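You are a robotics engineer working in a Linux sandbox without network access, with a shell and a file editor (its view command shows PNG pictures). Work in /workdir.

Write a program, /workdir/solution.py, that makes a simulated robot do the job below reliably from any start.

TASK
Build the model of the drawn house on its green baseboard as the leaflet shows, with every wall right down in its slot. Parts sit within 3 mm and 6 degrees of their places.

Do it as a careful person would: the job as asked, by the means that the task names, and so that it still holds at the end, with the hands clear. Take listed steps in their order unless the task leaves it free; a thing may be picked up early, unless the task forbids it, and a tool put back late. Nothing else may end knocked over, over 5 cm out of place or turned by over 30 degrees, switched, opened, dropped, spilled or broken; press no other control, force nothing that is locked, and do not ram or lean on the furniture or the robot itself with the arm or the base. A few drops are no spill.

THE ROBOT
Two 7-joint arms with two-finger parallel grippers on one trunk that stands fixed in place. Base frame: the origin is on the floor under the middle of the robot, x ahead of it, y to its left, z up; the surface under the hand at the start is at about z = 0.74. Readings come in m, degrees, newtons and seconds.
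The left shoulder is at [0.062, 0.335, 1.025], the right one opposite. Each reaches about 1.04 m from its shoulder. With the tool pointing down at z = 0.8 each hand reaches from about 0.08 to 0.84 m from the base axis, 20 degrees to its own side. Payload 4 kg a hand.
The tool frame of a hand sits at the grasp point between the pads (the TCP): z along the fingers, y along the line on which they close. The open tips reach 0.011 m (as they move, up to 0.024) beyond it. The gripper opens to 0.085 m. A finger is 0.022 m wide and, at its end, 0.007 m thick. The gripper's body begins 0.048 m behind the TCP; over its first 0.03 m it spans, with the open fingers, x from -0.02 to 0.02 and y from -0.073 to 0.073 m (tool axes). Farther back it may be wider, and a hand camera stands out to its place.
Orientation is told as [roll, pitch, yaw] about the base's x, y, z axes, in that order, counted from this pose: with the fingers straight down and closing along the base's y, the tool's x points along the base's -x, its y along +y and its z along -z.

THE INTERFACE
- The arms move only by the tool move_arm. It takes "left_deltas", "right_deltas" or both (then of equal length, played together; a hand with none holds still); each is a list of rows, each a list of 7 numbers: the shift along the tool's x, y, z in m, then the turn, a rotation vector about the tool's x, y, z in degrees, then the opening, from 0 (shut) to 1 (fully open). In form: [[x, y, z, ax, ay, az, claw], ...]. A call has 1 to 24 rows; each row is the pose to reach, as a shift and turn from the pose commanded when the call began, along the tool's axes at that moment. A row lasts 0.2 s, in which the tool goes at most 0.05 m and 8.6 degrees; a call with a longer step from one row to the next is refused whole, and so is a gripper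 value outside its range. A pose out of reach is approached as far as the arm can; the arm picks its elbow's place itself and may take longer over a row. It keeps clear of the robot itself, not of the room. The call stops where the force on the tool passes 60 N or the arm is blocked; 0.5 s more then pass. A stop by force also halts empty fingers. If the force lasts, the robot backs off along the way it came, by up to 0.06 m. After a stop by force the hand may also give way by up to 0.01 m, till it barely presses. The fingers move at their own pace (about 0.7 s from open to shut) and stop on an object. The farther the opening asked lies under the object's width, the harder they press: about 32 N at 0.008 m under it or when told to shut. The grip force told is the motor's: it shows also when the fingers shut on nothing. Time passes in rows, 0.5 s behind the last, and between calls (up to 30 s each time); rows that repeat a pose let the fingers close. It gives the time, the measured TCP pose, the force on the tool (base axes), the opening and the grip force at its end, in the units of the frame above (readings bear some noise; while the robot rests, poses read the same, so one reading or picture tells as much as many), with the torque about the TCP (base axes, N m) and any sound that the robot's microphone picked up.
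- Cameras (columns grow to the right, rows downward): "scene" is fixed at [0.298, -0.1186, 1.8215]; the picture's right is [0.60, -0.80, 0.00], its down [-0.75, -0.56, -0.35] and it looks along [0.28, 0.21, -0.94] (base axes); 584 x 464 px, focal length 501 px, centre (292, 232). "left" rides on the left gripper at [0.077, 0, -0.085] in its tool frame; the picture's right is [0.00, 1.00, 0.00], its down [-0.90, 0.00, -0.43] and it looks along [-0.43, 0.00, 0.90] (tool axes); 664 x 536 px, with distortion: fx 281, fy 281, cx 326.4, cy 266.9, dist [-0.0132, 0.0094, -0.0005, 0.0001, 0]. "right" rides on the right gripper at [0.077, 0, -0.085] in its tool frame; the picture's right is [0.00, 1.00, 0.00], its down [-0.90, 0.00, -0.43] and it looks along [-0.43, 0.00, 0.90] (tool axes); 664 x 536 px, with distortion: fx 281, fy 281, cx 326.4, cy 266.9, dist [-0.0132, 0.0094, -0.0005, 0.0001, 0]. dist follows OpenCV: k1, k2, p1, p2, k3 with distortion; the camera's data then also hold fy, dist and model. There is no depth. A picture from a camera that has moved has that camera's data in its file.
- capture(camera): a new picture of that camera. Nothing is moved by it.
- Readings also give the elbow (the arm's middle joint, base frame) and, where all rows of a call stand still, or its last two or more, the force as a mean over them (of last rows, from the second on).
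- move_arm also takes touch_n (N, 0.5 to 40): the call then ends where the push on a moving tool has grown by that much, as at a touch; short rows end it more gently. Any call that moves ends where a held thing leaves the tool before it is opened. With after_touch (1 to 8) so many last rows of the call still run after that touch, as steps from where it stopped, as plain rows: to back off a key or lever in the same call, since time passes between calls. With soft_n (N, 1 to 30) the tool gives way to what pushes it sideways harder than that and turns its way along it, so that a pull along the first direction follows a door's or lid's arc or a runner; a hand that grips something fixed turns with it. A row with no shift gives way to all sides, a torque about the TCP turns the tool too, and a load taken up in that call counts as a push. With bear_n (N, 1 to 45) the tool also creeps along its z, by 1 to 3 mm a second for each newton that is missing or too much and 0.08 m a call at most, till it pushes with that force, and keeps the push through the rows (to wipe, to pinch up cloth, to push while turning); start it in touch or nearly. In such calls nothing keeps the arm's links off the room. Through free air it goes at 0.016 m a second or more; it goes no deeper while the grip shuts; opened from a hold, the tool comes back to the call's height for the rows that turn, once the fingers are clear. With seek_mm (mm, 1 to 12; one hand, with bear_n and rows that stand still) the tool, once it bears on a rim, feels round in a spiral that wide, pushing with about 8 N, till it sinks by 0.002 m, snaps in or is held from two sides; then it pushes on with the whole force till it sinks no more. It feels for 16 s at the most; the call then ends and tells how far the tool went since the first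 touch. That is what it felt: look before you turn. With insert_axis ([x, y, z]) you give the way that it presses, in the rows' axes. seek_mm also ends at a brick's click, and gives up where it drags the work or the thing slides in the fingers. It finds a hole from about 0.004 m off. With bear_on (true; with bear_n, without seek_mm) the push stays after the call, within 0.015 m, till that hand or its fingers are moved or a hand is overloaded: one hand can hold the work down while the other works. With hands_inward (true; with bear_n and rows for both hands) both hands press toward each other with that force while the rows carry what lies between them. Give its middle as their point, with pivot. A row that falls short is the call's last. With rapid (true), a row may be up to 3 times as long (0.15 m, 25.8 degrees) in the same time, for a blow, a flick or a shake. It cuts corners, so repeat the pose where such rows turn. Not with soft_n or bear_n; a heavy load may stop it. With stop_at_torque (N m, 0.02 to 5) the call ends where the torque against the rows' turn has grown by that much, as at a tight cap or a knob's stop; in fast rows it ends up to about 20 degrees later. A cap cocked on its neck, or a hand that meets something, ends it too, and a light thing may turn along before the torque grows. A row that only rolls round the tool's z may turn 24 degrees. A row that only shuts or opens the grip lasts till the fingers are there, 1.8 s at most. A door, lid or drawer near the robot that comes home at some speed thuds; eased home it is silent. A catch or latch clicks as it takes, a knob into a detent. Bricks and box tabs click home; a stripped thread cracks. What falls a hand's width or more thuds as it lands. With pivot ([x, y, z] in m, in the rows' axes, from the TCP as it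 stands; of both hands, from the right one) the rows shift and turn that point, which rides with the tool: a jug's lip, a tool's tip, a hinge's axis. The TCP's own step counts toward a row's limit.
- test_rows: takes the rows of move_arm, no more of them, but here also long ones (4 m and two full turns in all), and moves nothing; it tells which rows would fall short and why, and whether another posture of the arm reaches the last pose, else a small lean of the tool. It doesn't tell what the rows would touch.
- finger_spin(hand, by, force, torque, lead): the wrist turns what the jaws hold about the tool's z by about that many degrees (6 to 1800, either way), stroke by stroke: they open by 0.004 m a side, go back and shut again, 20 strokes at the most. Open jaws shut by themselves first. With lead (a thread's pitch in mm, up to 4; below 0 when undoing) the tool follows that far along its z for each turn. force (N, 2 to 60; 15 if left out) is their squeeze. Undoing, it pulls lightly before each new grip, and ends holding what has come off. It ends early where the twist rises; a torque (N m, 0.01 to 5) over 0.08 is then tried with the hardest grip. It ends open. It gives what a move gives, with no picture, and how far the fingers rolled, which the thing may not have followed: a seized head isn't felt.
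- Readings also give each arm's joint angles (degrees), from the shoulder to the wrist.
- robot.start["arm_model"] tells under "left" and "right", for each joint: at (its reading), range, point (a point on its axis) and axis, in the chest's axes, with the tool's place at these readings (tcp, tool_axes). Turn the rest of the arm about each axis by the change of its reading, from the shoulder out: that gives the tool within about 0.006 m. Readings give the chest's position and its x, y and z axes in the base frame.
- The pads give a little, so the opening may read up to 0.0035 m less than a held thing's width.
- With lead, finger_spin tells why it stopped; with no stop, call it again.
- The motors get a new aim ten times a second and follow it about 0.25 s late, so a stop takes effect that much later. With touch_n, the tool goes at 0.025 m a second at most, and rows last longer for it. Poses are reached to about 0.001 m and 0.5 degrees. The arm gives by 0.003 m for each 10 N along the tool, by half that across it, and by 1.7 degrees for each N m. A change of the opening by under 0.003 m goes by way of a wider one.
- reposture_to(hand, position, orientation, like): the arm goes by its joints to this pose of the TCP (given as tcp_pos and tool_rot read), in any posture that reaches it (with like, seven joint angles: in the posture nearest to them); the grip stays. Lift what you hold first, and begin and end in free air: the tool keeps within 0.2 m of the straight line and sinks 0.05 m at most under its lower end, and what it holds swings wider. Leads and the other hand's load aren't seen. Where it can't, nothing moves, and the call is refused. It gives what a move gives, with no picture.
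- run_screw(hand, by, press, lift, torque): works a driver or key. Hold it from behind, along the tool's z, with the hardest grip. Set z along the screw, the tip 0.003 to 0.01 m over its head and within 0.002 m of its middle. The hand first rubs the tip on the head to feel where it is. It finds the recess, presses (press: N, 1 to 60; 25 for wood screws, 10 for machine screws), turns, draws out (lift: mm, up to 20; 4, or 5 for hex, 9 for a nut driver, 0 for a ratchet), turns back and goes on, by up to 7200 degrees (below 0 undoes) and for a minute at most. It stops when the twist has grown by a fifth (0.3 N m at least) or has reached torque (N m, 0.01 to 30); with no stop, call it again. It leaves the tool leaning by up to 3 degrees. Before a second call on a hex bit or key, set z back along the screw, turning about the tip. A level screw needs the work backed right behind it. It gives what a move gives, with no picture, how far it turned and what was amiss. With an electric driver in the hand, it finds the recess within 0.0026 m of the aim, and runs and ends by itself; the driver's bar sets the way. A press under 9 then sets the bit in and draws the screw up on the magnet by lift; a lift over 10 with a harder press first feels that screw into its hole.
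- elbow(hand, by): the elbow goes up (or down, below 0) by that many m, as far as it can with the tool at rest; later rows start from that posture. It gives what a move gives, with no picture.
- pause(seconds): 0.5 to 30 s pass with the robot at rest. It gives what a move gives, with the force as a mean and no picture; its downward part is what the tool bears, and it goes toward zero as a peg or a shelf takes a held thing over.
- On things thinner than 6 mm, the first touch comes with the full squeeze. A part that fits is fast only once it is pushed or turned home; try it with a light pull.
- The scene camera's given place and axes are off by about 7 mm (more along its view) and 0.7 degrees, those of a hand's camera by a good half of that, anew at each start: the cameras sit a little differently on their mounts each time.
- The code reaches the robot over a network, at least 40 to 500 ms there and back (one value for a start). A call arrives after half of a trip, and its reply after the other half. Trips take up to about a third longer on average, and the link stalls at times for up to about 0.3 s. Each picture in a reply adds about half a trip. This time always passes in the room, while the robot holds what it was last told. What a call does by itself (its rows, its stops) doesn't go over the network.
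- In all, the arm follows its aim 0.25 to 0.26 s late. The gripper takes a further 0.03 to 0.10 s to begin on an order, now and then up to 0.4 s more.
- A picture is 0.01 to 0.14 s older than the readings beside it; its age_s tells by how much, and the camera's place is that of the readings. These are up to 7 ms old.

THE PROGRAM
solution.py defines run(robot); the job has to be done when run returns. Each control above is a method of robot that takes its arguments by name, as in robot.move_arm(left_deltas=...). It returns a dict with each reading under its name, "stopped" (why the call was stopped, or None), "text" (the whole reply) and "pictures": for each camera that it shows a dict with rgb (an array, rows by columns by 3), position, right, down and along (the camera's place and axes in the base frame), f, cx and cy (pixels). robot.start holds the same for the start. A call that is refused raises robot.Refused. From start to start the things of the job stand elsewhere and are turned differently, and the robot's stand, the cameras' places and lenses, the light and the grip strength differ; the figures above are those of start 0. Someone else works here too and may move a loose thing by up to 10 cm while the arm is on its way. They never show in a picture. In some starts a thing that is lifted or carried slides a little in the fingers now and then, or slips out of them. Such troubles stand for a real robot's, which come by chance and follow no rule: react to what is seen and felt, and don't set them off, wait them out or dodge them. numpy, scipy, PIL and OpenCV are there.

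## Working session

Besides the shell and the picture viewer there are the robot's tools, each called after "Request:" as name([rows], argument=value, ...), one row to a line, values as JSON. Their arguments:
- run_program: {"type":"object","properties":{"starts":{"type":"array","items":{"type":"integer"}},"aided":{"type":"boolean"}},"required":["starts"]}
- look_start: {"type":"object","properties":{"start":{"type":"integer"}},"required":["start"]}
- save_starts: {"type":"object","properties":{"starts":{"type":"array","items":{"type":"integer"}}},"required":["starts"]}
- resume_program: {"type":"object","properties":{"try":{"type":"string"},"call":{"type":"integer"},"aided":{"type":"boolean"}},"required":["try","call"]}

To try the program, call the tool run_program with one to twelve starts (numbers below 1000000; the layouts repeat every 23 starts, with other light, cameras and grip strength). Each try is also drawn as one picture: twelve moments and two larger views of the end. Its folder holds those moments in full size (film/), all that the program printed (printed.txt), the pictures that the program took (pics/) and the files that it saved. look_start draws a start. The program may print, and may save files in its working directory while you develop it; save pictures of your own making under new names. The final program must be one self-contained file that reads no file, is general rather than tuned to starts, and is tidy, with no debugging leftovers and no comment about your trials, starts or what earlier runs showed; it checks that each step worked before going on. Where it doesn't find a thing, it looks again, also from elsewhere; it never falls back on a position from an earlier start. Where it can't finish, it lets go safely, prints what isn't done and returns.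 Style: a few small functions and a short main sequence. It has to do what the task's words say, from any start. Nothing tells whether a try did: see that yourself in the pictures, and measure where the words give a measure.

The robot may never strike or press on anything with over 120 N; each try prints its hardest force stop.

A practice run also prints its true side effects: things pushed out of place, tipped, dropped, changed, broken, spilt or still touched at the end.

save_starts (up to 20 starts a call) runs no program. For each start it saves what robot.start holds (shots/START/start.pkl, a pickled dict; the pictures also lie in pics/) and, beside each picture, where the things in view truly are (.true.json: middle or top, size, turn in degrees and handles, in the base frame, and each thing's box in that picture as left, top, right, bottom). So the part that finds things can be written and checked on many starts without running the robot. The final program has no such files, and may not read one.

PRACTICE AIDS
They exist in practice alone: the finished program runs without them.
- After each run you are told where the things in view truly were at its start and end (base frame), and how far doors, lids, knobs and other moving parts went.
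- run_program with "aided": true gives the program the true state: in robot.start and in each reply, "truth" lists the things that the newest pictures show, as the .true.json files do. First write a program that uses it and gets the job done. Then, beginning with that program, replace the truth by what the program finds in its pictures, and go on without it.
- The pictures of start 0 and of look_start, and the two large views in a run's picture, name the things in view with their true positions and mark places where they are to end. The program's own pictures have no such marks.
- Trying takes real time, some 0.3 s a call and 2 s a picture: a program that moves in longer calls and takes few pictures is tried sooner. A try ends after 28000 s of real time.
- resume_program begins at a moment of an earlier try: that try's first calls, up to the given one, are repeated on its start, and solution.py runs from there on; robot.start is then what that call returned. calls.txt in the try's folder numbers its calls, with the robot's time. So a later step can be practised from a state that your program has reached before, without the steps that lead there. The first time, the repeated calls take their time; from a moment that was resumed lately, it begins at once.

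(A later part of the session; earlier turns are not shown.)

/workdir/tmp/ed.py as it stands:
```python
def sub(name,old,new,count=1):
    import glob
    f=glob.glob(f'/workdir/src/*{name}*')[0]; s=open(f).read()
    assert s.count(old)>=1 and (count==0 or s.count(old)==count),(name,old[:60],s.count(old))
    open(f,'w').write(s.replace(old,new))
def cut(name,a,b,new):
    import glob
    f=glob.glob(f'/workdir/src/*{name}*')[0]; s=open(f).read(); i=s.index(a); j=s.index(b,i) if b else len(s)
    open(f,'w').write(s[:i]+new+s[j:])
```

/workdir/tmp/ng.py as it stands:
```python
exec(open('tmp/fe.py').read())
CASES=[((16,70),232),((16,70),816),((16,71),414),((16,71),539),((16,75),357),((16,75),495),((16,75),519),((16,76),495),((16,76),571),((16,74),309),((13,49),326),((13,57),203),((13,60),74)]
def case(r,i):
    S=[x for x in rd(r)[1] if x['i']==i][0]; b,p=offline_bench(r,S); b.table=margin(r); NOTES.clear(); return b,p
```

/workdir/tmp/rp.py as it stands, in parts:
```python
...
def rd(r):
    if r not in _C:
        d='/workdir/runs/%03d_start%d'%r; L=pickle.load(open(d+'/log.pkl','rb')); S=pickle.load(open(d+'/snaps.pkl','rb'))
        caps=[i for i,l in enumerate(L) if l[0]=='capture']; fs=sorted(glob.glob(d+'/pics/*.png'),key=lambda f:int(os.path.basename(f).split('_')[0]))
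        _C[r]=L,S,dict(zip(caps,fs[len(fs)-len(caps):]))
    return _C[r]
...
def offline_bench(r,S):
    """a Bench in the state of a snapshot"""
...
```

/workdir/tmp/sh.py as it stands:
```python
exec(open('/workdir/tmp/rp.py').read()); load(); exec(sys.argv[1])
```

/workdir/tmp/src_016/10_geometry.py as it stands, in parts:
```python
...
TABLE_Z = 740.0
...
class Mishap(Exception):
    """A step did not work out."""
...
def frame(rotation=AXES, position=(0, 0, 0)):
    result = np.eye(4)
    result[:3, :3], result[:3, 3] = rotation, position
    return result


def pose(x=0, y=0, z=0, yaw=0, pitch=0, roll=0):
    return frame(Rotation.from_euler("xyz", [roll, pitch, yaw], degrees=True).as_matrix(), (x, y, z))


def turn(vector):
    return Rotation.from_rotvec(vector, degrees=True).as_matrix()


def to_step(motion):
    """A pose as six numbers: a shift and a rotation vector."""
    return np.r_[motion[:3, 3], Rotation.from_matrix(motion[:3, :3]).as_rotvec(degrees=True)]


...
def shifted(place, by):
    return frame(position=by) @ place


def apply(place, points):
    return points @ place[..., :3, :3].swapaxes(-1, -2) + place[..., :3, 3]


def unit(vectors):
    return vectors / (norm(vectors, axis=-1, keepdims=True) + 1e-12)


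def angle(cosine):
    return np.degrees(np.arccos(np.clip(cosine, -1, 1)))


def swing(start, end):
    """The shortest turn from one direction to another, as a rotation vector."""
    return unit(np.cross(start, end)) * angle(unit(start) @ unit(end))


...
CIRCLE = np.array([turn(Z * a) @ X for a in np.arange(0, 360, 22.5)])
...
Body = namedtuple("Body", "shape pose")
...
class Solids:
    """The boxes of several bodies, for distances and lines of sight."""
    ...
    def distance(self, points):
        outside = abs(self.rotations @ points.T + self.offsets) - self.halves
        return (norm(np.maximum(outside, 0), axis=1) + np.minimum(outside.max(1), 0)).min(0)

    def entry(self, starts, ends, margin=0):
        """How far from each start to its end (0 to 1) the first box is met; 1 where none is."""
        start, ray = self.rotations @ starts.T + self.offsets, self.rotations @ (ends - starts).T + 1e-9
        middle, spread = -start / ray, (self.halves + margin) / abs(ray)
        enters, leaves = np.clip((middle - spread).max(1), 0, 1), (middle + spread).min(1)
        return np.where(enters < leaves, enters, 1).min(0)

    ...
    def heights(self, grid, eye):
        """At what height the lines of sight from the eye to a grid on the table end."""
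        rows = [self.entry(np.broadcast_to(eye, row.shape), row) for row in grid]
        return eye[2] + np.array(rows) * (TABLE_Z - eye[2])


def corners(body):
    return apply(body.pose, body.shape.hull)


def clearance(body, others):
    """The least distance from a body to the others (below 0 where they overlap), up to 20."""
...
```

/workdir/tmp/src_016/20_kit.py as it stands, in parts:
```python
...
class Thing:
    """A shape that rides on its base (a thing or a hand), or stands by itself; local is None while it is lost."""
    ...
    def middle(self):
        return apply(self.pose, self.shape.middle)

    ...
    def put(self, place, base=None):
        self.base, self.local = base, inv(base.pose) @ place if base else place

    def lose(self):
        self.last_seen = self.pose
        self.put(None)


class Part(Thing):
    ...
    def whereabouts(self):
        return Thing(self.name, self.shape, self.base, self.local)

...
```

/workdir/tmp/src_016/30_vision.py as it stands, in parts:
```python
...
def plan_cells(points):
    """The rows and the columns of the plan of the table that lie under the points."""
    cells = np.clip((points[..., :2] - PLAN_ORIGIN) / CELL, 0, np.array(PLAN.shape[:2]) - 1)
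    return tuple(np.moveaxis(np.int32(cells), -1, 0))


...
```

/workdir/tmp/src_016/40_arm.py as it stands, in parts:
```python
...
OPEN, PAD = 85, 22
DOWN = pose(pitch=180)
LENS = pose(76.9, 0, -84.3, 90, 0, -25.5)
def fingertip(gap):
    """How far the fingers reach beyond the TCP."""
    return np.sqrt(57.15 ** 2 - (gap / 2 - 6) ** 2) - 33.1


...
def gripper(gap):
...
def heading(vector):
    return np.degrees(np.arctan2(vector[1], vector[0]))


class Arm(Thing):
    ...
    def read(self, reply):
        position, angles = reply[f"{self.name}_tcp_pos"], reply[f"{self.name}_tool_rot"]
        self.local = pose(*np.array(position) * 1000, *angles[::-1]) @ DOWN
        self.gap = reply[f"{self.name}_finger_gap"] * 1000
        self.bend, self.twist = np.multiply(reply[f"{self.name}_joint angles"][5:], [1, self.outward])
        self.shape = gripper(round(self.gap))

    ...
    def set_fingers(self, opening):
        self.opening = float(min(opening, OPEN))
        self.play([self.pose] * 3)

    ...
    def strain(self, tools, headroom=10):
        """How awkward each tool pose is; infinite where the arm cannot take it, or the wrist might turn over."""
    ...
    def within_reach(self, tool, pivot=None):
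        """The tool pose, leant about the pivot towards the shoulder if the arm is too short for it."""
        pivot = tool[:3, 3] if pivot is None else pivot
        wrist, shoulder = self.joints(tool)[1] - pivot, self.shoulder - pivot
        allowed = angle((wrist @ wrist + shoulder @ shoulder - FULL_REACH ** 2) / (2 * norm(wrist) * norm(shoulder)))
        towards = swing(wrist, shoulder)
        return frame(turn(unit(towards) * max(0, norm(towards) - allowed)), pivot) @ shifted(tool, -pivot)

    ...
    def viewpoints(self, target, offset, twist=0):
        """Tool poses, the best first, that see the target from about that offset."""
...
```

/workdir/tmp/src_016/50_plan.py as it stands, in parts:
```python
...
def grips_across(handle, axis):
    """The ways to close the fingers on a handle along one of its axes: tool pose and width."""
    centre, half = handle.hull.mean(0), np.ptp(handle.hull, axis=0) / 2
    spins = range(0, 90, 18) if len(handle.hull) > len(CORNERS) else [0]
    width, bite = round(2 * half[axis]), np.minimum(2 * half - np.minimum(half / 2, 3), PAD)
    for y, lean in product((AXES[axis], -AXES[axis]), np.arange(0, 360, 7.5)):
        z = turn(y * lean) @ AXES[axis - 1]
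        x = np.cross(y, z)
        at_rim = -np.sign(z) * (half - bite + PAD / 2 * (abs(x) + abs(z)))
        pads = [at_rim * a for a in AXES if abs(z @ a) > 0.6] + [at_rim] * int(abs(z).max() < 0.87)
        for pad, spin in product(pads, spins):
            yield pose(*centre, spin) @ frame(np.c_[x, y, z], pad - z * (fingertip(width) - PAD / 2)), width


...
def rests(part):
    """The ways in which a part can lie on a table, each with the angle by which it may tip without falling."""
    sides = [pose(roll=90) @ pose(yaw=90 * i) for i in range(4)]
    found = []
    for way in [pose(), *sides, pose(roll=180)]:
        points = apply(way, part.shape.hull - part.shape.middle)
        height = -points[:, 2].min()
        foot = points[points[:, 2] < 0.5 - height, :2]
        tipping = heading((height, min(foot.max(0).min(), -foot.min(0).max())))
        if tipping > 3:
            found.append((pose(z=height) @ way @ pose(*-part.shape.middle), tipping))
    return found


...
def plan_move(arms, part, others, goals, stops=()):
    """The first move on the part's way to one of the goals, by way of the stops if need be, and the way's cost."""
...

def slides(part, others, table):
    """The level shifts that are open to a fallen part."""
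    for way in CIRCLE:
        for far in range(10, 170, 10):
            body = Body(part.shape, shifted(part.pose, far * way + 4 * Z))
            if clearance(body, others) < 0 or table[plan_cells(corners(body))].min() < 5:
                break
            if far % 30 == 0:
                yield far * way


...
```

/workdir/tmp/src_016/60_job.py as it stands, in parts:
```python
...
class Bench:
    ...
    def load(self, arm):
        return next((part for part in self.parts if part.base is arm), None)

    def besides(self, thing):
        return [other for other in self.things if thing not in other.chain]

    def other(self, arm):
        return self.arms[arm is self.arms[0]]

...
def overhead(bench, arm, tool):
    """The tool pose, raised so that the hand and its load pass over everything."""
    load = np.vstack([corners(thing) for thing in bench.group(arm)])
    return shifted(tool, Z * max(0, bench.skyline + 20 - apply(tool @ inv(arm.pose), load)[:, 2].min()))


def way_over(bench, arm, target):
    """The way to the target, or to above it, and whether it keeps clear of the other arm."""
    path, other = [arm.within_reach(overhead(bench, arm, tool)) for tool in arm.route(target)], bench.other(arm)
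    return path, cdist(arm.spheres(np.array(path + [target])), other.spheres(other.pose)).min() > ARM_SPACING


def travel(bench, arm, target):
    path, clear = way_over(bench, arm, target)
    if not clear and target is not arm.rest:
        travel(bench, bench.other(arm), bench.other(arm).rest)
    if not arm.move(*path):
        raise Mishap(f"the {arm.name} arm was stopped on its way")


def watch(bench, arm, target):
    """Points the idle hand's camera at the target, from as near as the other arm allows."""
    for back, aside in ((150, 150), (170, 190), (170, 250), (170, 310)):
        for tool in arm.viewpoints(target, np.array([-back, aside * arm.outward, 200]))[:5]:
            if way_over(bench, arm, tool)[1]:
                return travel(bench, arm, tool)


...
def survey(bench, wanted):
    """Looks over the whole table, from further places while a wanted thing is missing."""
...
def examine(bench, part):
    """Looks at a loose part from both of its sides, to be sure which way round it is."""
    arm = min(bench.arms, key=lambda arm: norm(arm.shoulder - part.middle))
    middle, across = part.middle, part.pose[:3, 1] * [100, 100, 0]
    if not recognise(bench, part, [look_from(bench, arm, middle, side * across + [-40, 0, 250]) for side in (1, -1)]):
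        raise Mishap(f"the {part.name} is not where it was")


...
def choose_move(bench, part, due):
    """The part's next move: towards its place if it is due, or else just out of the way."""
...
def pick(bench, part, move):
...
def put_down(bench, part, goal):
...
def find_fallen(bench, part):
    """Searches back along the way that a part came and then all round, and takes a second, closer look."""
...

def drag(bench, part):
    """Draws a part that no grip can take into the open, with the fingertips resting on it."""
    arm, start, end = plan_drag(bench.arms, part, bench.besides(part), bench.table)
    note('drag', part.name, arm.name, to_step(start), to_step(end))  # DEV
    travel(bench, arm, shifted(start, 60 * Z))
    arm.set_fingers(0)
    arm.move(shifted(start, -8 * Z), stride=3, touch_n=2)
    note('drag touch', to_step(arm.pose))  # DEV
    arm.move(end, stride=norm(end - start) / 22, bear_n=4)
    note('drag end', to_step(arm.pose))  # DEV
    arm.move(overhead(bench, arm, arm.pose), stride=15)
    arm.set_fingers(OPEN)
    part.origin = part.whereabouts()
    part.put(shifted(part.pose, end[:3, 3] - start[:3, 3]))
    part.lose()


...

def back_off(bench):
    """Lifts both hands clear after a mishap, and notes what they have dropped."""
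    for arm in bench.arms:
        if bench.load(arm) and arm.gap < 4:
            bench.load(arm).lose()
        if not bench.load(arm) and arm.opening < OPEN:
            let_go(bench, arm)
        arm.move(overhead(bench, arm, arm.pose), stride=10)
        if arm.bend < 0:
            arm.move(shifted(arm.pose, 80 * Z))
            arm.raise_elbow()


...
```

```bash
cd /workdir && python tmp/dr.py "016*" | cut -c1-420; cat tmp/fe.py
```

```text
== 016_start70
52: 65s.27 73s.67(626,-37,773) 81s.48(626,-37,774) L16via L16 OK
 <140 the left tool went since the first touch: [0.0001, -0.0009, -0.0007] [> OK
211: 224lpw.94(678,218,757) 232lpw1.05(679,218,757) rev:lgw.77 DRAG(30,0) 248lpw1.08(694,217,756) 256lpw1.03(695,216,755) DRAG(30,0) 272lpw1.10(696,216,755) 280lpw1.03(695,216,756) DRAG(30,0) 296lpw1.06(697,216,755) 304lpw1.02(697,216,755) DRAG(30,0) 320lpw1.00(699,215,755) 328lpw.98(699,216,755) DRAG(30,0) 344lpw1.08(720,212,754) 352lpw1.01(721,212,754) DRAG(30,0) 368lpw1.07(747,212,753) 376lpw1.04(748,212,752) L61v
445: 459wew1.17(663,133,762) 467wew1.14(664,133,761) rev:s.80 rev:spw.67 L34via L34 OK
599: 613wd.71(703,9,822) 621wd.73(703,9,822) rev:lpw.83 L56 OK
 rev:lpw.96 OK
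673: 687lgw.79(683,-62,828) 695lgw1.04(683,-62,828) R70 OK
724: 737suw1.15(697,119,843) 745suw.96(697,119,844) R70 OK
795: 808luw1.15(798,106,744) 816luw1.09(798,107,744)
== 016_start71
276: 290wd.74(738,-24,821) 299wd.91(738,-24,821) L56 OK
393: 406lbw1.00(623,312,758) 414lbw1.04(623,312,758) DRAG(-90,0) 431lbw1.09(564,312,758) 439lbw1.11(564,312,758) DRAG(-30,0) 456lbw1.01(549,312,758) 464lbw.90(549,312,758) DRAG(-23,-55) 481lbw.93(548,305,758) 489lbw.95(548,305,758) DRAG(-21,21) 506lbw.77(539,321,758) 514lbw.79(539,321,758) DRAG(-11,28) 531lbw.68(534,342,758) 539lbw.87(534,342,758) DRAG(-11,-28) 556lbw.77(534,334,758) 564lbw.78(534,334,758) DRAG(-11,2
== 016_start72
92: 106spw1.08(626,29,783) 114spw.87(627,29,782) rev:tgw.74 L8 OK
 rev:tgw.83 OK
220: 233www.84(597,180,763) 241www.77(597,180,762) rev:wew.19 241wew.55(730,137,769) R61via R8via R8 OK
426: 440pd.99(604,-19,817) 448pd1.11(604,-19,817) rev:tgw.48 R24 OK
516: 529lbw.71(574,1,853) 537lbw1.17(574,1,853) R8 OK
591: 605ws1.24(506,115,773) 613ws1.23(506,115,773) L52 OK
== 016_start73
72: 85tgw.96(600,-2,762) 93tgw.90(600,-2,762) R70 OK
266: 279lc1.37(566,-91,783) 287lc1.40(566,-91,783) R15 OK
357: 370wd1.11(635,-8,820) 378wd1.09(635,-8,820) L14 OK
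411: 424pd1.19(624,-138,823) 432pd1.37(624,-138,822) R24 OK
521: 534luw1.29(715,110,754) 542luw1.05(714,110,754) R55via L8 OK
624: 638wr1.19(640,-4,868) 646wr1.03(640,-4,868) L16 OK
679: 692mr.80(658,-133,877) 700mr.74(658,-133,878) rev:lbw.89 R24 OK
== 016_start74
172: 185wew1.17(666,253,771) 193wew1.06(666,254,771) L8via R8 OK
287: 301lc.52(859,71,744) 309lc1.15(857,72,748) DRAG(-51,22) 326lc1.27(852,70,748) 334lc1.22(852,70,748) DRAG(-41,109) 351lc1.17(850,75,748) 359lc1.32(851,75,748) rev:tgw.51 DRAG(-39,41) 376lc.84(856,33,748) 384lc1.18(856,33,748) DRAG(-52,21) 401lc1.11(857,10,748) 409lc1.17(857,10,748) DRAG(-58,-61) 426lc1.18(842,8,748) 435lc1.38(842,7,749) DRAG(-39,41) 451lc1.39(841,8,748) 459lc1.32(841,8,748) DRAG(-39,41)
== 016_start75
73: 87tgw1.15(650,-11,790) 95tgw.92(651,-11,790) R8 OK
164: 177aww1.29(502,110,744) 186aww1.29(502,110,744) L46via R46via R8 OK
336: 349lc.97(615,-28,766) 357lc.91(614,-28,766) DRAG(-139,-57) 373lc.62(487,-22,752) 381lc.85(486,-22,753) rev:rc.11 381rc.35 DRAG(-23,-55) 397lc.93(480,-30,748) 405lc1.09(480,-30,747) DRAG(-11,-28) 421lc1.11(471,-45,748) 429lc1.09(471,-45,748) L15 <450 the left tool went since the first touch: [0.004, 0.0024, -0.0054] | s> <455 the left tool went since the first touch: [-0.0051, 0.0007, -0.0088] |> !!456 the left c
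== 016_start76
59: 72s1.03(704,26,778) 80s1.17(704,26,778) L16 OK
127: 141spw1.20(747,78,783) 149spw1.05(747,78,783) L8 OK
426: 439lbw.71(722,18,850) 447lbw.99(723,18,850) L8 OK
474: 487luw1.04(876,174,743) 495luw1.24(877,174,744) rev:lgw.72 rev:suw.85 DRAG(-59,63) 513luw1.30(844,207,744) 521luw1.18(843,208,744) DRAG(-20,21) 538luw1.14(825,224,744) 546luw1.37(825,224,744) DRAG(11,28) 563luw1.43(834,246,744) 571luw1.22(834,246,744) DRAG(-11,-28) 588luw1.44(823,219,745) 596luw1.39(823,219,744) DRAG(11,28) 613luw1.32(835,245,744) 621luw1.28(835,245,745) DRAG(-11,-28) 638luw1.34(825,220,744) 646
== 016_start77
281: 294rc1.25(624,-209,782) 302rc1.30(624,-209,782) R15 OK
 !!330 the fingers missed the wing deck OK
371: 385pd1.38(676,-223,823) 393pd1.44(676,-223,822) R24 OK
exec(open('/workdir/tmp/fs.py').read())
import resource
def margin(r): return cv2.distanceTransform(cv2.morphologyEx(np.uint8(tab(r)), cv2.MORPH_CLOSE, np.ones((5, 5))), cv2.DIST_L2, 5)*CELL
def evaluate(sel):
    out=[]
    for r,i,name,P,spot in sel:
        views,things,t=live(r,snapat(r,i,name)); known=[x for x in things if x is not t]; t.last_seen=pose(*spot+120*Z); t0=time.time()
        m=discover(views,known,margin(r),t,spot); true=apply(P,t.shape.middle)
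        print(r[1],i,name[:14],'off',round(norm((true-spot)[:2])),'merit %.2f'%m,'err %.1f'%norm(t.middle-true),'%.0f°'%angle(t.pose[:3,2]@P[:3,2]),'%.0fs'%(time.time()-t0),flush=True)
    print('MB',resource.getrusage(0).ru_maxrss//1024)
```

```bash
cd /workdir && grep -n -B8 -A8 "missed" runs/016_start77/notes.txt | cut -c1-220; grep -l missed runs/*/notes.txt; grep -n -B8 -A3 "missed" runs/016_start73/notes.txt | cut -c1-220; awk '$1>=425 && $1<=460' runs/016_start75/notes.txt | cut -c1-250
```

```text
157- 316 down [0.37 -0.48 -0.66 -0.44 0.11 0.06]
158- 321 relocate baseboard 0.86 [700.25 -111.65 740.00 -0.00 -0.00 -95.31]
159- 321 relocate right column 0.88 [104.39 -55.97 10.69 -0.04 -0.09 45.00]
160- 321 placed right column [0.29 -0.25 -0.31 -0.07 -0.07 -0.00]
161- 325 recognise wing deck [0.87 0.87 0.47 0.39 0.33 0.16] [760.65 -363.10 740.00 0.00 0.00 116.09]
162- 325 plan wing deck right w 14 final True cost 1.64 lean 15.00 [730.31 -58.46 807.00 -0.00 -0.00 -95.31]
163- 327 relocate wing deck 0.86 [760.88 -363.05 740.00 0.00 0.00 115.98]
164- 330 at grip [0.04 -0.17 -0.23 -0.10 0.00 -0.02] 0.00
165: 330 MISHAP the fingers missed the wing deck
166- 339 recognise wing deck [0.73 0.57 0.28 0.08 0.05 0.04] [806.21 -414.39 740.00 0.00 0.00 117.21]
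167- 339 plan wing deck right w 14 final True cost 1.63 lean 15.00 [730.31 -58.46 807.00 -0.00 -0.00 -95.31]
168- 341 relocate wing deck 0.84 [806.44 -414.53 740.00 0.00 0.00 117.21]
169- 344 at grip [0.98 0.53 -1.42 0.02 -0.20 0.30] 14.10
170- 350 relocate baseboard 0.93 [700.16 -111.81 740.00 -0.00 -0.00 -95.32]
171- 350 measure wing deck 0.89 [0.73 0.83 29.02 0.18 0.46 0.02] slip [0.69 0.28 -1.18 0.21 0.19 0.15] gap 14.10
172- 353 relocate baseboard 0.91 [700.10 -112.00 740.00 -0.00 -0.00 -95.33]
173- 353 measure wing deck 0.91 [-0.32 -0.28 13.86 0.01 0.04 0.05] slip [-0.26 -0.10 -0.14 -0.06 0.06 0.03] gap 14.10
runs/012_start33/notes.txt
runs/013_start48/notes.txt
runs/016_start73/notes.txt
runs/016_start77/notes.txt
157- 330 relocate baseboard 0.83 [617.14 -59.61 740.00 0.00 0.00 -77.68]
158- 330 relocate right column 0.90 [104.27 -55.91 10.71 -0.01 -0.14 -44.99]
159- 330 placed right column [0.13 0.25 -0.29 0.05 -0.13 0.01]
160- 330 review short plain wall 0.81 [-0.16 -0.33 -0.02 0.20 -0.12 -0.07]
161- 334 recognise wing deck [0.87 0.71 0.37 0.10 0.07 0.06] [683.81 -304.77 740.00 0.00 0.00 34.54]
162- 334 plan wing deck right w 14 final True cost 0.98 lean 0.00 [629.67 0.19 807.00 0.00 0.00 -77.68]
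163- 336 relocate wing deck 0.93 [683.69 -304.84 740.00 0.00 0.00 34.57]
164- 339 at grip [-0.01 0.47 -0.16 0.00 -0.30 0.07] 0.00
165: 339 MISHAP the fingers missed the wing deck
166- 348 recognise wing deck [0.80 0.62 0.31 0.06 0.06 0.04] [712.58 -250.47 740.00 0.00 0.00 35.01]
167- 348 plan wing deck right w 14 final True cost 0.98 lean 0.00 [629.67 0.19 807.00 0.00 0.00 -77.68]
168- 350 relocate wing deck 0.92 [712.89 -250.51 740.00 0.00 0.00 35.01]
 429 fallen left column 1.09 [471.20 -45.14 747.50] [0.40 0.15 7.50] up [-0.09 1.00 0.00]
 429 plan left column left w 15 final True cost 5.30 lean 37.79 [609.54 -19.59 751.00 0.00 0.00 135.00]
 433 relocate left column 0.71 [503.93 -41.96 747.49 75.32 -62.56 -69.01]
 436 at grip [-1.26 -0.09 0.41 0.12 0.01 0.14] 14.70
 441 relocate baseboard 0.88 [665.38 -0.52 740.00 -0.00 -0.00 -90.14]
 441 measure left column 0.67 [1.00 5.95 83.40 4.19 -0.45 -0.21] slip [0.98 4.78 2.52 3.98 -0.82 -0.19] gap 14.70
 444 relocate baseboard 0.92 [665.19 -0.39 740.00 -0.00 -0.00 -90.14]
 444 measure left column 0.75 [0.05 -0.64 15.84 -0.78 -0.35 0.24] slip [0.31 -0.51 0.63 -0.75 -0.34 -0.07] gap 14.70
 445    >> 1123.60 stopped in row 14 (left hand): touch [-0.80 -0.50 0.70]
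 445 down [0.01 -1.45 8.27 -0.19 -0.05 -0.25]
 448 relocate baseboard 0.92 [665.30 -0.21 740.00 -0.00 -0.00 -90.16]
 448 measure left column 0.76 [1.31 0.76 12.16 0.56 -0.56 -0.25] slip [0.50 0.04 0.11 0.24 -0.49 -0.10] gap 14.70
 449    >> 1129.30 stopped in row 13 (left hand): touch [-1.10 0.40 0.60]
 449 down [-0.78 -0.09 8.30 -0.27 0.00 0.54]
 450    >> 1133.60 the left tool went since the first touch: [0.004, 0.0024, -0.0054] | stopped in row 2 (left hand): it sank and bears again, or is held from two sides; the commanded pose is now the measured one [-0.30 0.30 2.50]
 450 seek [-1.70 -5.25 3.13]
 453 relocate baseboard 0.93 [665.09 -0.48 740.00 -0.00 -0.00 -90.14]
 453 measure left column 0.64 [-0.67 -7.35 15.31 -2.39 -0.04 -0.12] slip [0.28 -7.16 3.35 -2.46 -0.09 0.09] gap 11.90
 454    >> 1140.70 stopped in row 18 (left hand): touch [0.80 1.70 0.40]
 454 down [0.22 -1.36 5.11 -0.46 0.32 0.21]
 455    >> 1147.40 the left tool went since the first touch: [-0.0051, 0.0007, -0.0088] | stopped in row 2 (left hand): the held thing left the tool; the commanded pose is now the measured one [-0.60 -0.10 0.50]
 455 seek [4.38 2.41 -4.42]
 456 MISHAP the left column slipped out of the fingers
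```

```bash
cd /workdir && python tmp/sh.py "show([((16,75),429),((16,75),444),((16,75),453)],half=55,cols=4,scale=0.8)"
```

```text
(no output)
```

View /workdir/tmp/a.png

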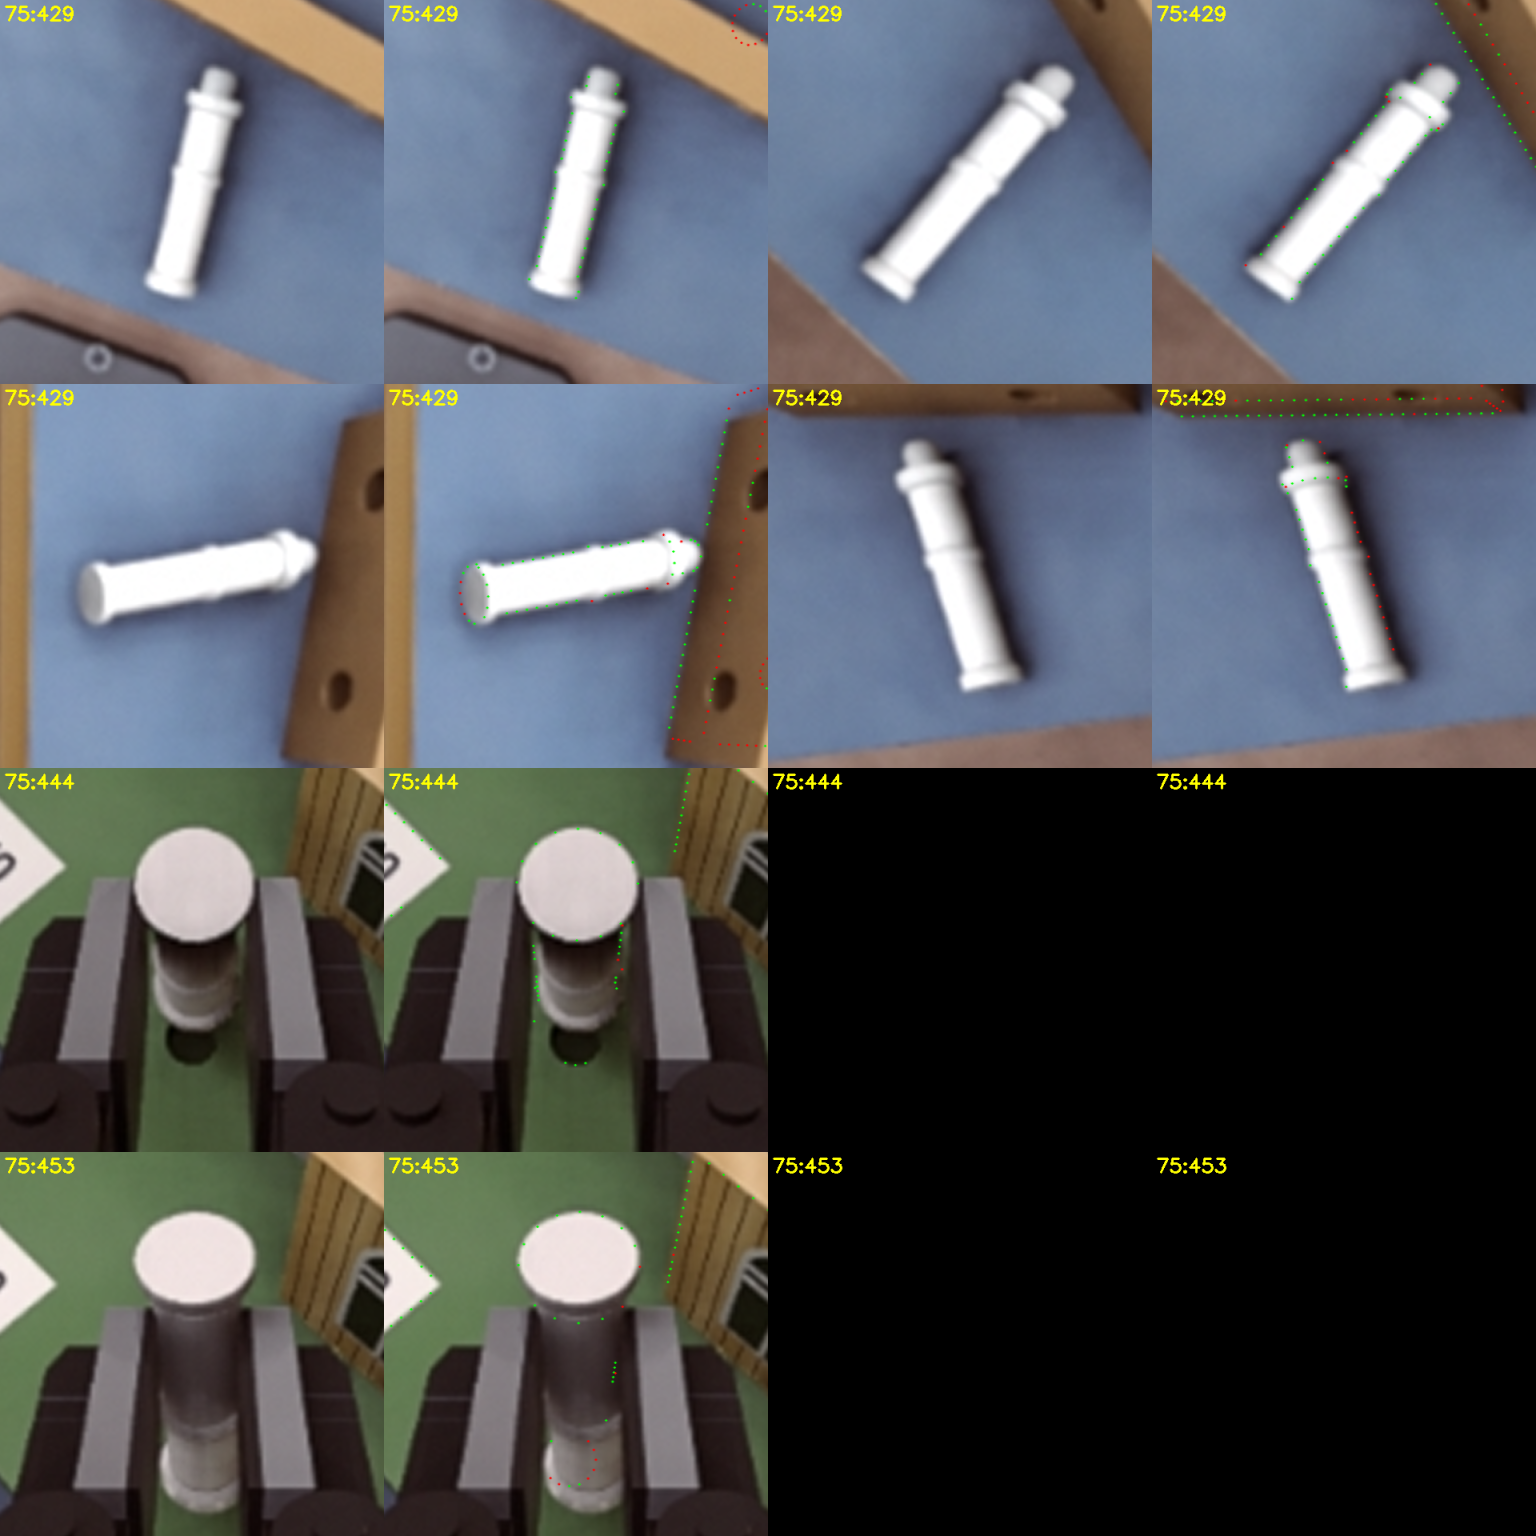

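```bash
cd /workdir && cat > tmp/w1.py <<'EOF'
for d in sorted(glob.glob('runs/01[236]_*')):
    r=(int(d[5:8]),int(d.split('start')[1]))
    try: L,S,_=rd(r)
    except Exception as e: continue
    out=[]; ds=[]
    for s in S:
        if s['what']!='measure': continue
        P=s['things'][s['name']][0]; i,cam,_=s['views'][1]
        loc=apply(inv(cam),P[:3,3]); ds.append(norm(loc))
        if loc[2]<0 or abs(loc[0]/loc[2])>1.05 or abs(loc[1]/loc[2])>.85 or norm(loc)>400: out.append(f"{s['i']}:{s['name']}:{norm(loc):.0f}")
    print(r,len(ds),np.percentile(ds,[50,90,100]).round() if ds else '',out)
EOF
python tmp/sh.py "exec(open('tmp/w1.py').read())"
```

```text
(12, 23) 36 [279. 297. 300.] []
(12, 24) 40 [287. 305. 318.] []
(12, 25) 45 [288. 313. 360.] []
(12, 26) 43 [286. 305. 309.] []
(12, 28) 16 [300. 318. 363.] []
(12, 30) 44 [289. 311. 336.] ['419:wing storey:263', '423:wing storey:325']
(12, 31) 4 [284. 309. 312.] []
(12, 32) 46 [287. 304. 332.] []
(12, 33) 53 [284. 309. 415.] ['433:short upper wall:415']
(12, 35) 44 [284. 302. 376.] ['435:wing storey:275']
(12, 39) 45 [282. 307. 323.] []
(12, 43) 6 [274. 301. 302.] []
(13, 47) 0  []
(13, 48) 32 [297. 682. 746.] ['312:wing window wall:722', '315:wing window wall:746', '405:wing back wall:724', '408:wing back wall:745']
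(13, 49) 17 [292. 302. 303.] []
(13, 54) 44 [286. 309. 376.] []
(13, 57) 10 [267. 290. 304.] []
(13, 59) 22 [293. 317. 370.] []
(13, 60) 0  []
(13, 61) 22 [297. 311. 374.] []
(16, 70) 41 [300. 348. 426.] ['95:staircase:426']
(16, 71) 30 [292. 315. 317.] []
(16, 72) 47 [289. 301. 344.] []
(16, 73) 43 [284. 306. 652.] ['552:long upper wall:597', '556:long upper wall:652']
(16, 74) 20 [297. 357. 413.] ['208:wing end wall:413']
(16, 75) 26 [288. 619. 644.] ['441:left column:601', '444:left column:638', '448:left column:640', '453:left column:644']
(16, 76) 32 [280. 301. 329.] []
(16, 77) 46 [294. 311. 368.] []
```

```bash
cd /workdir && cat > tmp/w2.py <<'EOF'
for r,i in [((13,48),312),((13,48),405),((16,73),552),((16,75),441),((16,70),95),((16,74),208)]:
    S=[s for s in rd(r)[1] if s['i']==i and s['what']=='measure'][0]; b,p=offline_bench(r,S); arm=b.other(p.base)
    target=apply(p.seat.pose@p.places[0],p.shape.middle)
    print(r,i,p.base.name,'z',p.base.pose[:3,2].round(2),'target',target.round())
    ok=[]
    for back,aside,up in product((-60,60,170,280),(70,150,250,310,380,450,520),(200,120)):
        ts=arm.viewpoints(target,np.array([-back,aside*arm.outward,up]))
        for k,tool in enumerate(ts[:12]):
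            if way_over(b,arm,tool)[1]:
                eye=(way_over(b,arm,tool)[0][-1]@LENS)[:3,3]
                pts=apply(p.pose,p.shape.edges[:,:3]); vis=(Solids([p.base]).entry(pts,eye[None])>=1).mean()
                ok.append((round(norm(eye-target)),back,aside,up,k,round(vis,1))); break
    print(sorted(ok)[:7])
EOF
python tmp/sh.py "exec(open('tmp/w2.py').read())" | sed 's/np.float64//g'
```

```text
(13, 48) 312 left z [ 0.36  0.61 -0.71] target [718. 101. 783.]
[(246, -60, 150, 120, 4, (0.8)), (257, -60, 150, 200, 8, (0.8)), (284, 60, 250, 120, 9, (0.5)), (295, -60, 250, 120, 0, (0.7)), (326, -60, 250, 200, 0, (0.7)), (340, -60, 310, 120, 0, (0.6)), (341, 60, 310, 120, 0, (0.5))]
(13, 48) 405 left z [ 0.35  0.61 -0.71] target [763. 101. 783.]
[(246, -60, 150, 120, 1, (0.8)), (257, -60, 150, 200, 1, (0.8)), (284, 60, 250, 120, 7, (0.5)), (304, -60, 250, 120, 0, (0.7)), (326, -60, 250, 200, 0, (0.7)), (334, 170, 250, 120, 3, (0.4)), (341, 60, 310, 120, 0, (0.5))]
(16, 73) 552 right z [ 0.4  -0.69 -0.6 ] target [ 693. -105.  846.]
[(198, 60, 70, 120, 7, (1.0)), (201, 60, 150, 120, 4, (0.9)), (220, -60, 70, 200, 1, (1.0)), (220, 60, 70, 200, 7, (1.0)), (225, -60, 150, 120, 0, (1.0)), (257, -60, 150, 200, 0, (1.0)), (257, 60, 150, 200, 10, (0.9))]
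(16, 75) 441 left z [ 0.56  0.55 -0.61] target [609. -20. 783.]
[(257, -60, 150, 200, 10, (0.8)), (284, 60, 250, 120, 8, (0.7)), (286, -60, 250, 120, 0, (0.6)), (326, -60, 250, 200, 0, (0.7)), (340, -60, 310, 120, 0, (0.6)), (340, 60, 310, 120, 0, (0.6)), (373, 170, 310, 120, 3, (0.7))]
(16, 70) 95 left z [-0.01 -0.01 -1.  ] target [689. -17. 770.]
[(326, -60, 250, 200, 0, (0.5)), (326, 60, 250, 200, 11, (0.4)), (338, 60, 310, 120, 9, (0.4)), (345, -60, 310, 120, 0, (0.5)), (362, 170, 250, 200, 5, (0.4)), (373, 170, 310, 120, 3, (0.5)), (374, -60, 310, 200, 0, (0.5))]
(16, 74) 208 left z [ 0.7   0.41 -0.59] target [640. -41. 783.]
[(172, -60, 70, 120, 0, (0.8)), (201, 60, 70, 120, 9, (0.6)), (201, 60, 150, 120, 4, (0.8)), (216, -60, 150, 120, 0, (0.8)), (220, -60, 70, 200, 0, (0.7)), (220, 60, 70, 200, 9, (0.6)), (257, -60, 150, 200, 0, (0.8))]
```

```bash
cd /workdir && ls shots/0 shots/0/pics; python - <<'EOF'
import json,glob
names={}
for f in glob.glob('shots/*/pics/*.true.json'):
    d=json.load(open(f))
    for t in (d if isinstance(d,list) else d.get('things',d)):
        n=t['name'] if isinstance(t,dict) else t
        names.setdefault(n,[]).append(t)
for n,v in names.items(): print(n,len(v), v[0] if 'leaf' in n or 'stand' in n else '')
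EOF
```

```text
shots/0:
pics
start.pkl

shots/0/pics:
000_left.json
000_left.png
000_left.true.json
000_right.json
000_right.png
000_right.true.json
000_scene.json
000_scene.png
000_scene.true.json
model baseboard 69 
arched door wall 69 
arched window wall 69 
tall glazed wall 69 
short plain wall 69 
long plain wall 69 
wing end wall 69 
wing back wall 69 
wing window wall 69 
short upper wall 69 
long upper wall 69 
low glazed wall 69 
long boarded wall 69 
porch column 138 
model staircase 69 
```

```bash
cd /workdir && python tmp/sh.py "
ims=[]
for r,i in [((16,74),309),((16,76),495),((16,70),816)]:
    views,things,t=live(r,snapat(r,i,[s for s in rd(r)[1] if s['i']==i][0]['name']))
    ims+=[draw(views[1],things,None,dots=False),draw(views[2],things,None,dots=False)]
sheet(ims,2,0.9,'/workdir/tmp/a.png')"
```

```text
(no output)
```

View /workdir/tmp/a.png

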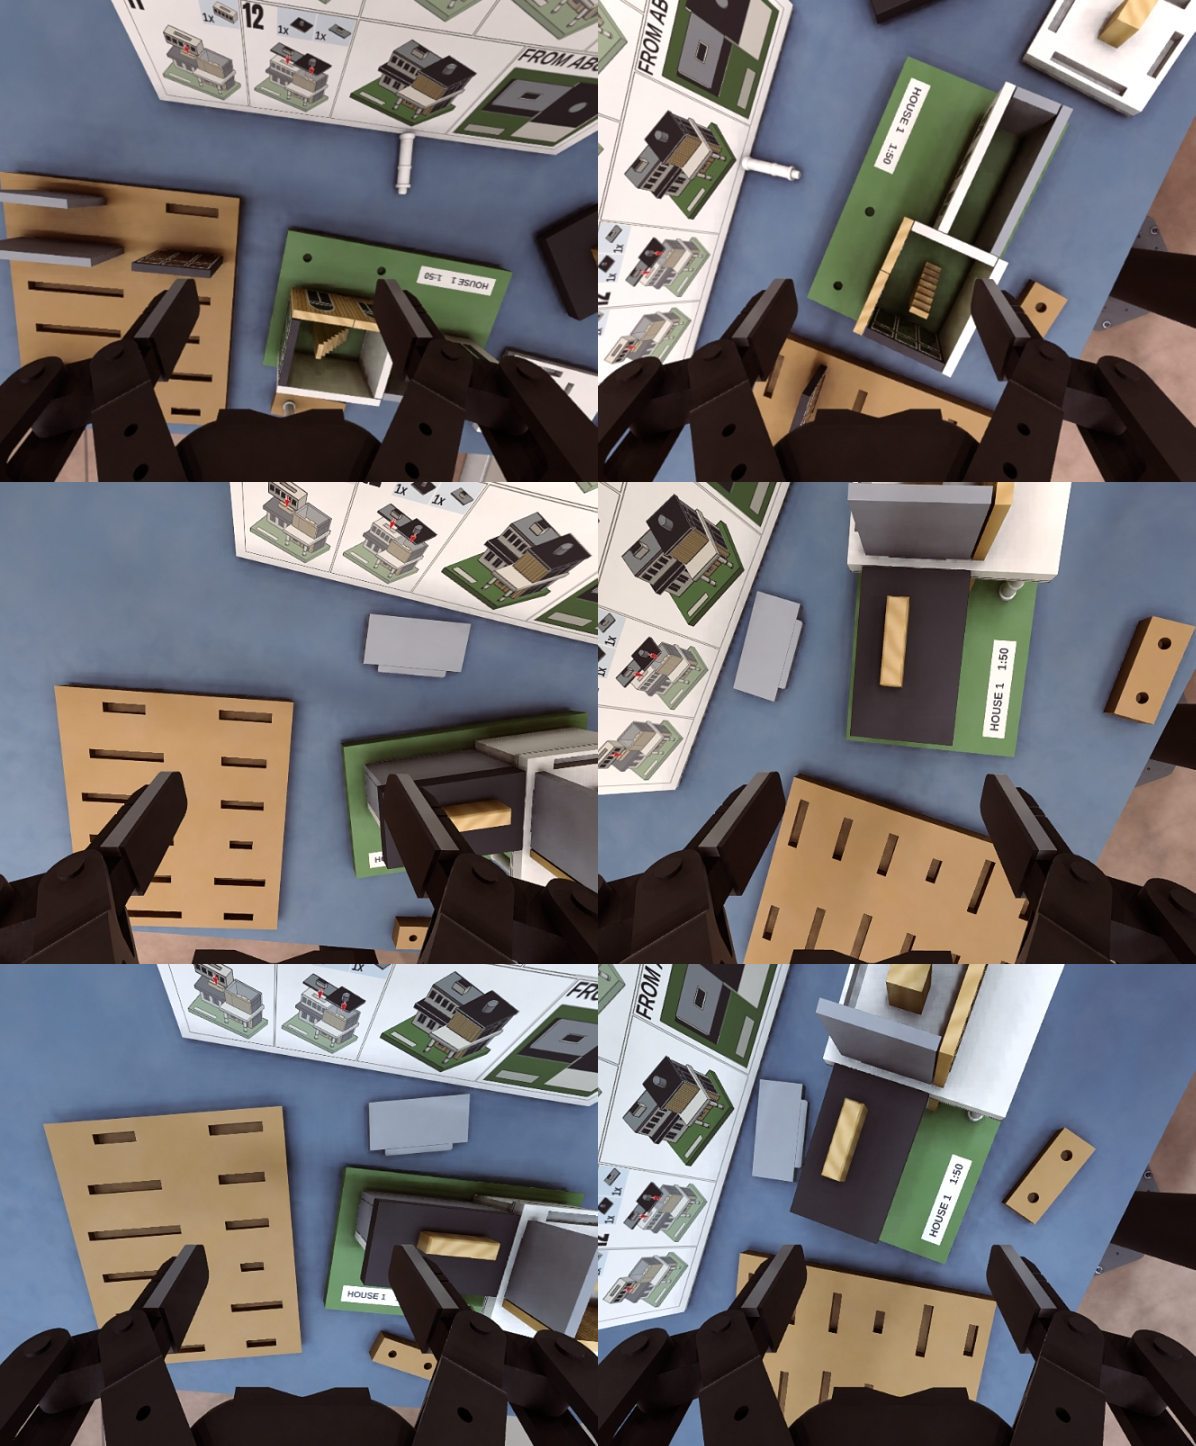

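```bash
cd /workdir && cat > tmp/e20.py <<'EOF'
exec(open('/workdir/tmp/ed.py').read())
sub('plan',"np.minimum(2 * half - np.minimum(half / 2, 3), PAD)","np.minimum(2 * half - 3, PAD)")
sub('plan',"points[:, 2] < 0.5 - height","points[:, 2] < 1 - height")
cut('plan',"def slides(",None,'''def push_points(part):
    """The points at which a fallen part can be pushed, level and about square to its side, each with the direction."""
    solid, long_side = Solids([part]), part.pose[:3, np.ptp(part.shape.hull, axis=0).argmax()]
    for way, aside, rise in product(CIRCLE @ turn(-heading(long_side) * Z), (-0.35, 0, 0.35), (0, 6)):
        side = np.cross(Z, way)
        start = part.middle[None] + aside * np.ptp(corners(part) @ side) * side + rise * Z - 100 * way
        far = 100 * solid.entry(start, start + 100 * way)
        if far < 100 and solid.distance(start + (far - 10) * way) > 8.5:
            yield start[0] + far * way, way


def slides(part, point, way, others, table):
    """How far a point of the part can be pushed, each time with the pose that the part then takes."""
    place, inertia = part.pose, (np.ptp(part.shape.hull, axis=0) ** 2).sum() / 12
    for far in range(10, 170, 10):
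        lever = point - apply(place, part.shape.middle)
        spin = np.degrees(np.cross(lever, 10 * way) * Z / (lever @ lever + inertia))
        place, point = frame(turn(spin), point + 10 * way) @ shifted(place, -point), point + 10 * way
        body = Body(part.shape, shifted(place, 4 * Z))
        if clearance(body, others) < -1 or far > 20 and table[plan_cells(corners(body))].min() < 3:
            return
        if far in (30, 50, 80, 120, 160):
            yield far, place


def lying_cost(arms, part, others, place):
    """How hard the part would be to grip once it has settled flat from that pose; infinite on uneven ground."""
    face = place[:3, np.ptp(part.shape.hull, axis=0).argmin()]
    rotation = turn(swing(np.copysign(1, face[2]) * face, Z)) @ place[:3, :3]
    flat = frame(rotation, apply(place, part.shape.middle) - rotation @ part.shape.middle)
    points = apply(flat, np.vstack([part.shape.middle, part.shape.hull, part.shape.edges[:, :3]]))
    ground = Solids(others).heights([points * [1, 1, 0] + TABLE_Z * Z], points[0] + 1e5 * Z)[0]
    lying = Thing(part.name, part.shape, None, shifted(flat, (ground[0] - points[:, 2].min()) * Z))
    return plan_move(arms, lying, others, [lying.pose])[1] if ground[0] > ground.max() - 1 else np.inf


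def stroke(arms, part, others, table, point, way, far):
    """The easiest way to push a point so far with shut fingers: cost, arm, first and last tool pose; None if none."""
    strokes, fist = [], gripper(0)
    for arm, spin, aside in product(arms, range(0, 360, 90), (0, -7, 7)):
        tips = point + np.outer([-17, far - 11], way) + aside * np.cross(Z, way)
        tip = max(tips, key=lambda tip: norm(tip - arm.shoulder))
        tool = shifted(arm.within_reach(pose(*tip, heading(way) + spin) @ DOWN @ pose(z=-fingertip(0)), tip), -tip)
        tool = shifted(tool, -(corners(Body(fist, tool))[:, 2].min() + 2) * Z)
        tools = np.array([shifted(tool, tip) for tip in np.linspace(*tips, far // 15)])
        if table[plan_cells(tips)].min() > 6 and (spin % 180 or not aside):
            strokes.append((arm.strain(tools, -10).max() + abs(aside) / 7, arm, tools))
    for cost, arm, tools in sorted(strokes, key=lambda found: found[0]):
        if np.isfinite(cost) and clearance(Body(fist, tools[0]), [part]) > 2:
            if all(clearance(Body(fist, tool), others) > 1.2 for tool in tools):
                return cost, arm, tools[0], tools[-1]


def plan_push(arms, part, others, table):
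    """How to push a fallen part to where it can be gripped: the arm, two tool poses and the part's new pose."""
    pushes = []
    for point, way in push_points(part):
        for far, place in slides(part, point, way, others, table):
            if found := stroke(arms, part, others, table, point, way, far):
                effort, arm, first, last = found
                cost = min(lying_cost(arms, part, others, place), 30) + norm(place[:3, 3] - arm.shoulder) / 40
                pushes.append((cost + effort / 4 + far / 40, arm, first, last, place))
    if not pushes:
        raise Mishap(f"cannot get a grip on the {part.name}")
    note('pushes', len(pushes), sorted(round(float(push[0]), 1) for push in pushes)[:5])  # DEV
    return min(pushes, key=lambda push: push[0])[1:]


''')
cut('job',"def drag(","def back_off(",'''def push_free(bench, part):
    """Pushes a fallen part that no grip can take into the open."""
    arm, first, last, place = plan_push(bench.arms, part, bench.besides(part), bench.table)
    note('drag', part.name, arm.name, to_step(first), to_step(last))  # DEV
    travel(bench, arm, shifted(first, 60 * Z))
    arm.set_fingers(0)
    arm.move(shifted(first, 30 * Z), stride=15)
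    if not arm.move(first, stride=4, touch_n=5):
        raise Mishap(f"the fingers met something beside the {part.name}")
    arm.move(last, stride=4, touch_n=6)
    note('push end', to_step(inv(last) @ arm.pose), 'expected', apply(place, part.shape.middle), heading(place[:3, 0]))  # DEV
    free = shifted(arm.pose, 4 * unit(first[:3, 3] - last[:3, 3]))
    arm.move(free, overhead(bench, arm, free), stride=10)
    arm.set_fingers(OPEN)
    part.origin = part.whereabouts()
    part.put(place)
    part.lose()


def move_on(bench, part, due):
    """Makes one move with a part."""
    if not part.origin:
        examine(bench, part)
    move = choose_move(bench, part, due)
    if not move:
        if part.base:
            raise Mishap(f"no grip would take the {part.name} to its place")
        return push_free(bench, part)
    goal = Thing("goal", part.shape)
    goal.put(move.place, part.seat if due and move.final else None)
    if part.base is not move.arm:
        pick(bench, part, move)
    put_down(bench, part, goal)


def build(bench, parts):
    """Searches and makes moves till these parts are in place."""
    for _ in range(12):
        due = next((part for part in parts if not part.in_place), None)
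        part = bench.under_way or due
        if not due:
            return
        if bench.missing:
            survey(bench, bench.missing)
        elif not part.known:
            find_fallen(bench, part)
        else:
            move_on(bench, part, part is due)
    raise Mishap(f"the {due.name} does not sit right")


''')
sub('job',"((150, 150), (170, 190), (170, 250), (170, 310))","((150, 150), (170, 190), (170, 250), (-60, 250), (170, 310), (-60, 330), (50, 450))")
EOF
python tmp/e20.py && cat > tmp/ng2.py <<'EOF'
exec(open('tmp/ng.py').read())
for r,i in (CASES if len(sys.argv)<2 else eval(sys.argv[1])):
    b,p=case(r,i); t0=time.time()
    m=choose_move(b,p,True); t1=time.time()
    print(r,i,p.name,p.middle.round(),'%.0fs'%(t1-t0),NOTES[-1][5:] if m else 'NONE',flush=True)
    if not m:
        try:
            arm,a,c,place=plan_push(b.arms,p,b.besides(p),b.table)
            print('    push',arm.name,a[:3,3].round(),(c-a)[:3,3].round(),'lean',angle(-a[2,2]).round(),'turn',to_step(place@inv(p.pose))[5].round(),'cost after',lying_cost(b.arms,p,b.besides(p),place),NOTES[-1],'%.0fs'%(time.time()-t1),flush=True)
        except Mishap as e: print('   ',e)
EOF
python tmp/ng2.py
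```

```text
Traceback (most recent call last):
  File "/workdir/tmp/ng2.py", line 2, in <module>
    for r,i in (CASES if len(sys.argv)<2 else eval(sys.argv[1])):
                             ^^^
NameError: name 'sys' is not defined. Did you forget to import 'sys'?
```

```bash
cd /workdir && cat tmp/fs.py | head -20; head -c 300 tmp/ng.py; python -c "
exec(open('tmp/ng.py').read()); print('sys' in globals(), 'CASES' in globals())"
```

```text
# search test set: [(run, snap, true pose)]
import itertools,time
def testset():
    f='/workdir/tmp/fallen_set.pkl'
    if os.path.exists(f): return pickle.load(open(f,'rb'))
    T=[]
    for r in [(12,s) for s in (23,28,31,43)]+[(13,s) for s in (48,49,54,57,59,60,61)]:
        F=[x for x in rd(r)[1] if x['what']=='fallen']
        for name,G in itertools.groupby(F,lambda x:x['name']):
            G=list(G)
            if r[0]==12:
                S=G[-1]; views,things,t=live(r,S); spot=t.middle*[1,1,0]+TABLE_Z*Z; t.lose(); discover(views,[x for x in things if x is not t],t,spot); T.append((r,S['i'],name,t.pose,spot)); continue
            views,things,t=live(r,G[-1]); P=t.pose
            if r==(13,61) and 'column' in name:
                views,things,t=live(r,G[0]); t.put(about_middle(t.shape,pose(yaw=105,roll=90)[None,:3,:3],np.array([553,-225,748]))[0]); fit(views,things,t,TUMBLED); P=t.pose; G=G[:9]
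            for S in G:
                m=re.search(r'^ *%d fallen [^\[]*\[([^\]]*)\] \[([^\]]*)\]'%S['i'],notes(r),re.M)
                T.append((r,S['i'],name,P,np.array(m[1].split(),float)-np.array(m[2].split(),float)))
    pickle.dump(T,open(f,'wb')); return T
_TB={}
exec(open('tmp/fe.py').read())
CASES=[((16,70),232),((16,70),816),((16,71),414),((16,71),539),((16,75),357),((16,75),495),((16,75),519),((16,76),495),((16,76),571),((16,74),309),((13,49),326),((13,57),203),((13,60),74)]
def case(r,i):
    S=[x for x in rd(r)[1] if x['i']==i][0]; b,p=offline_bench(r,False True
```

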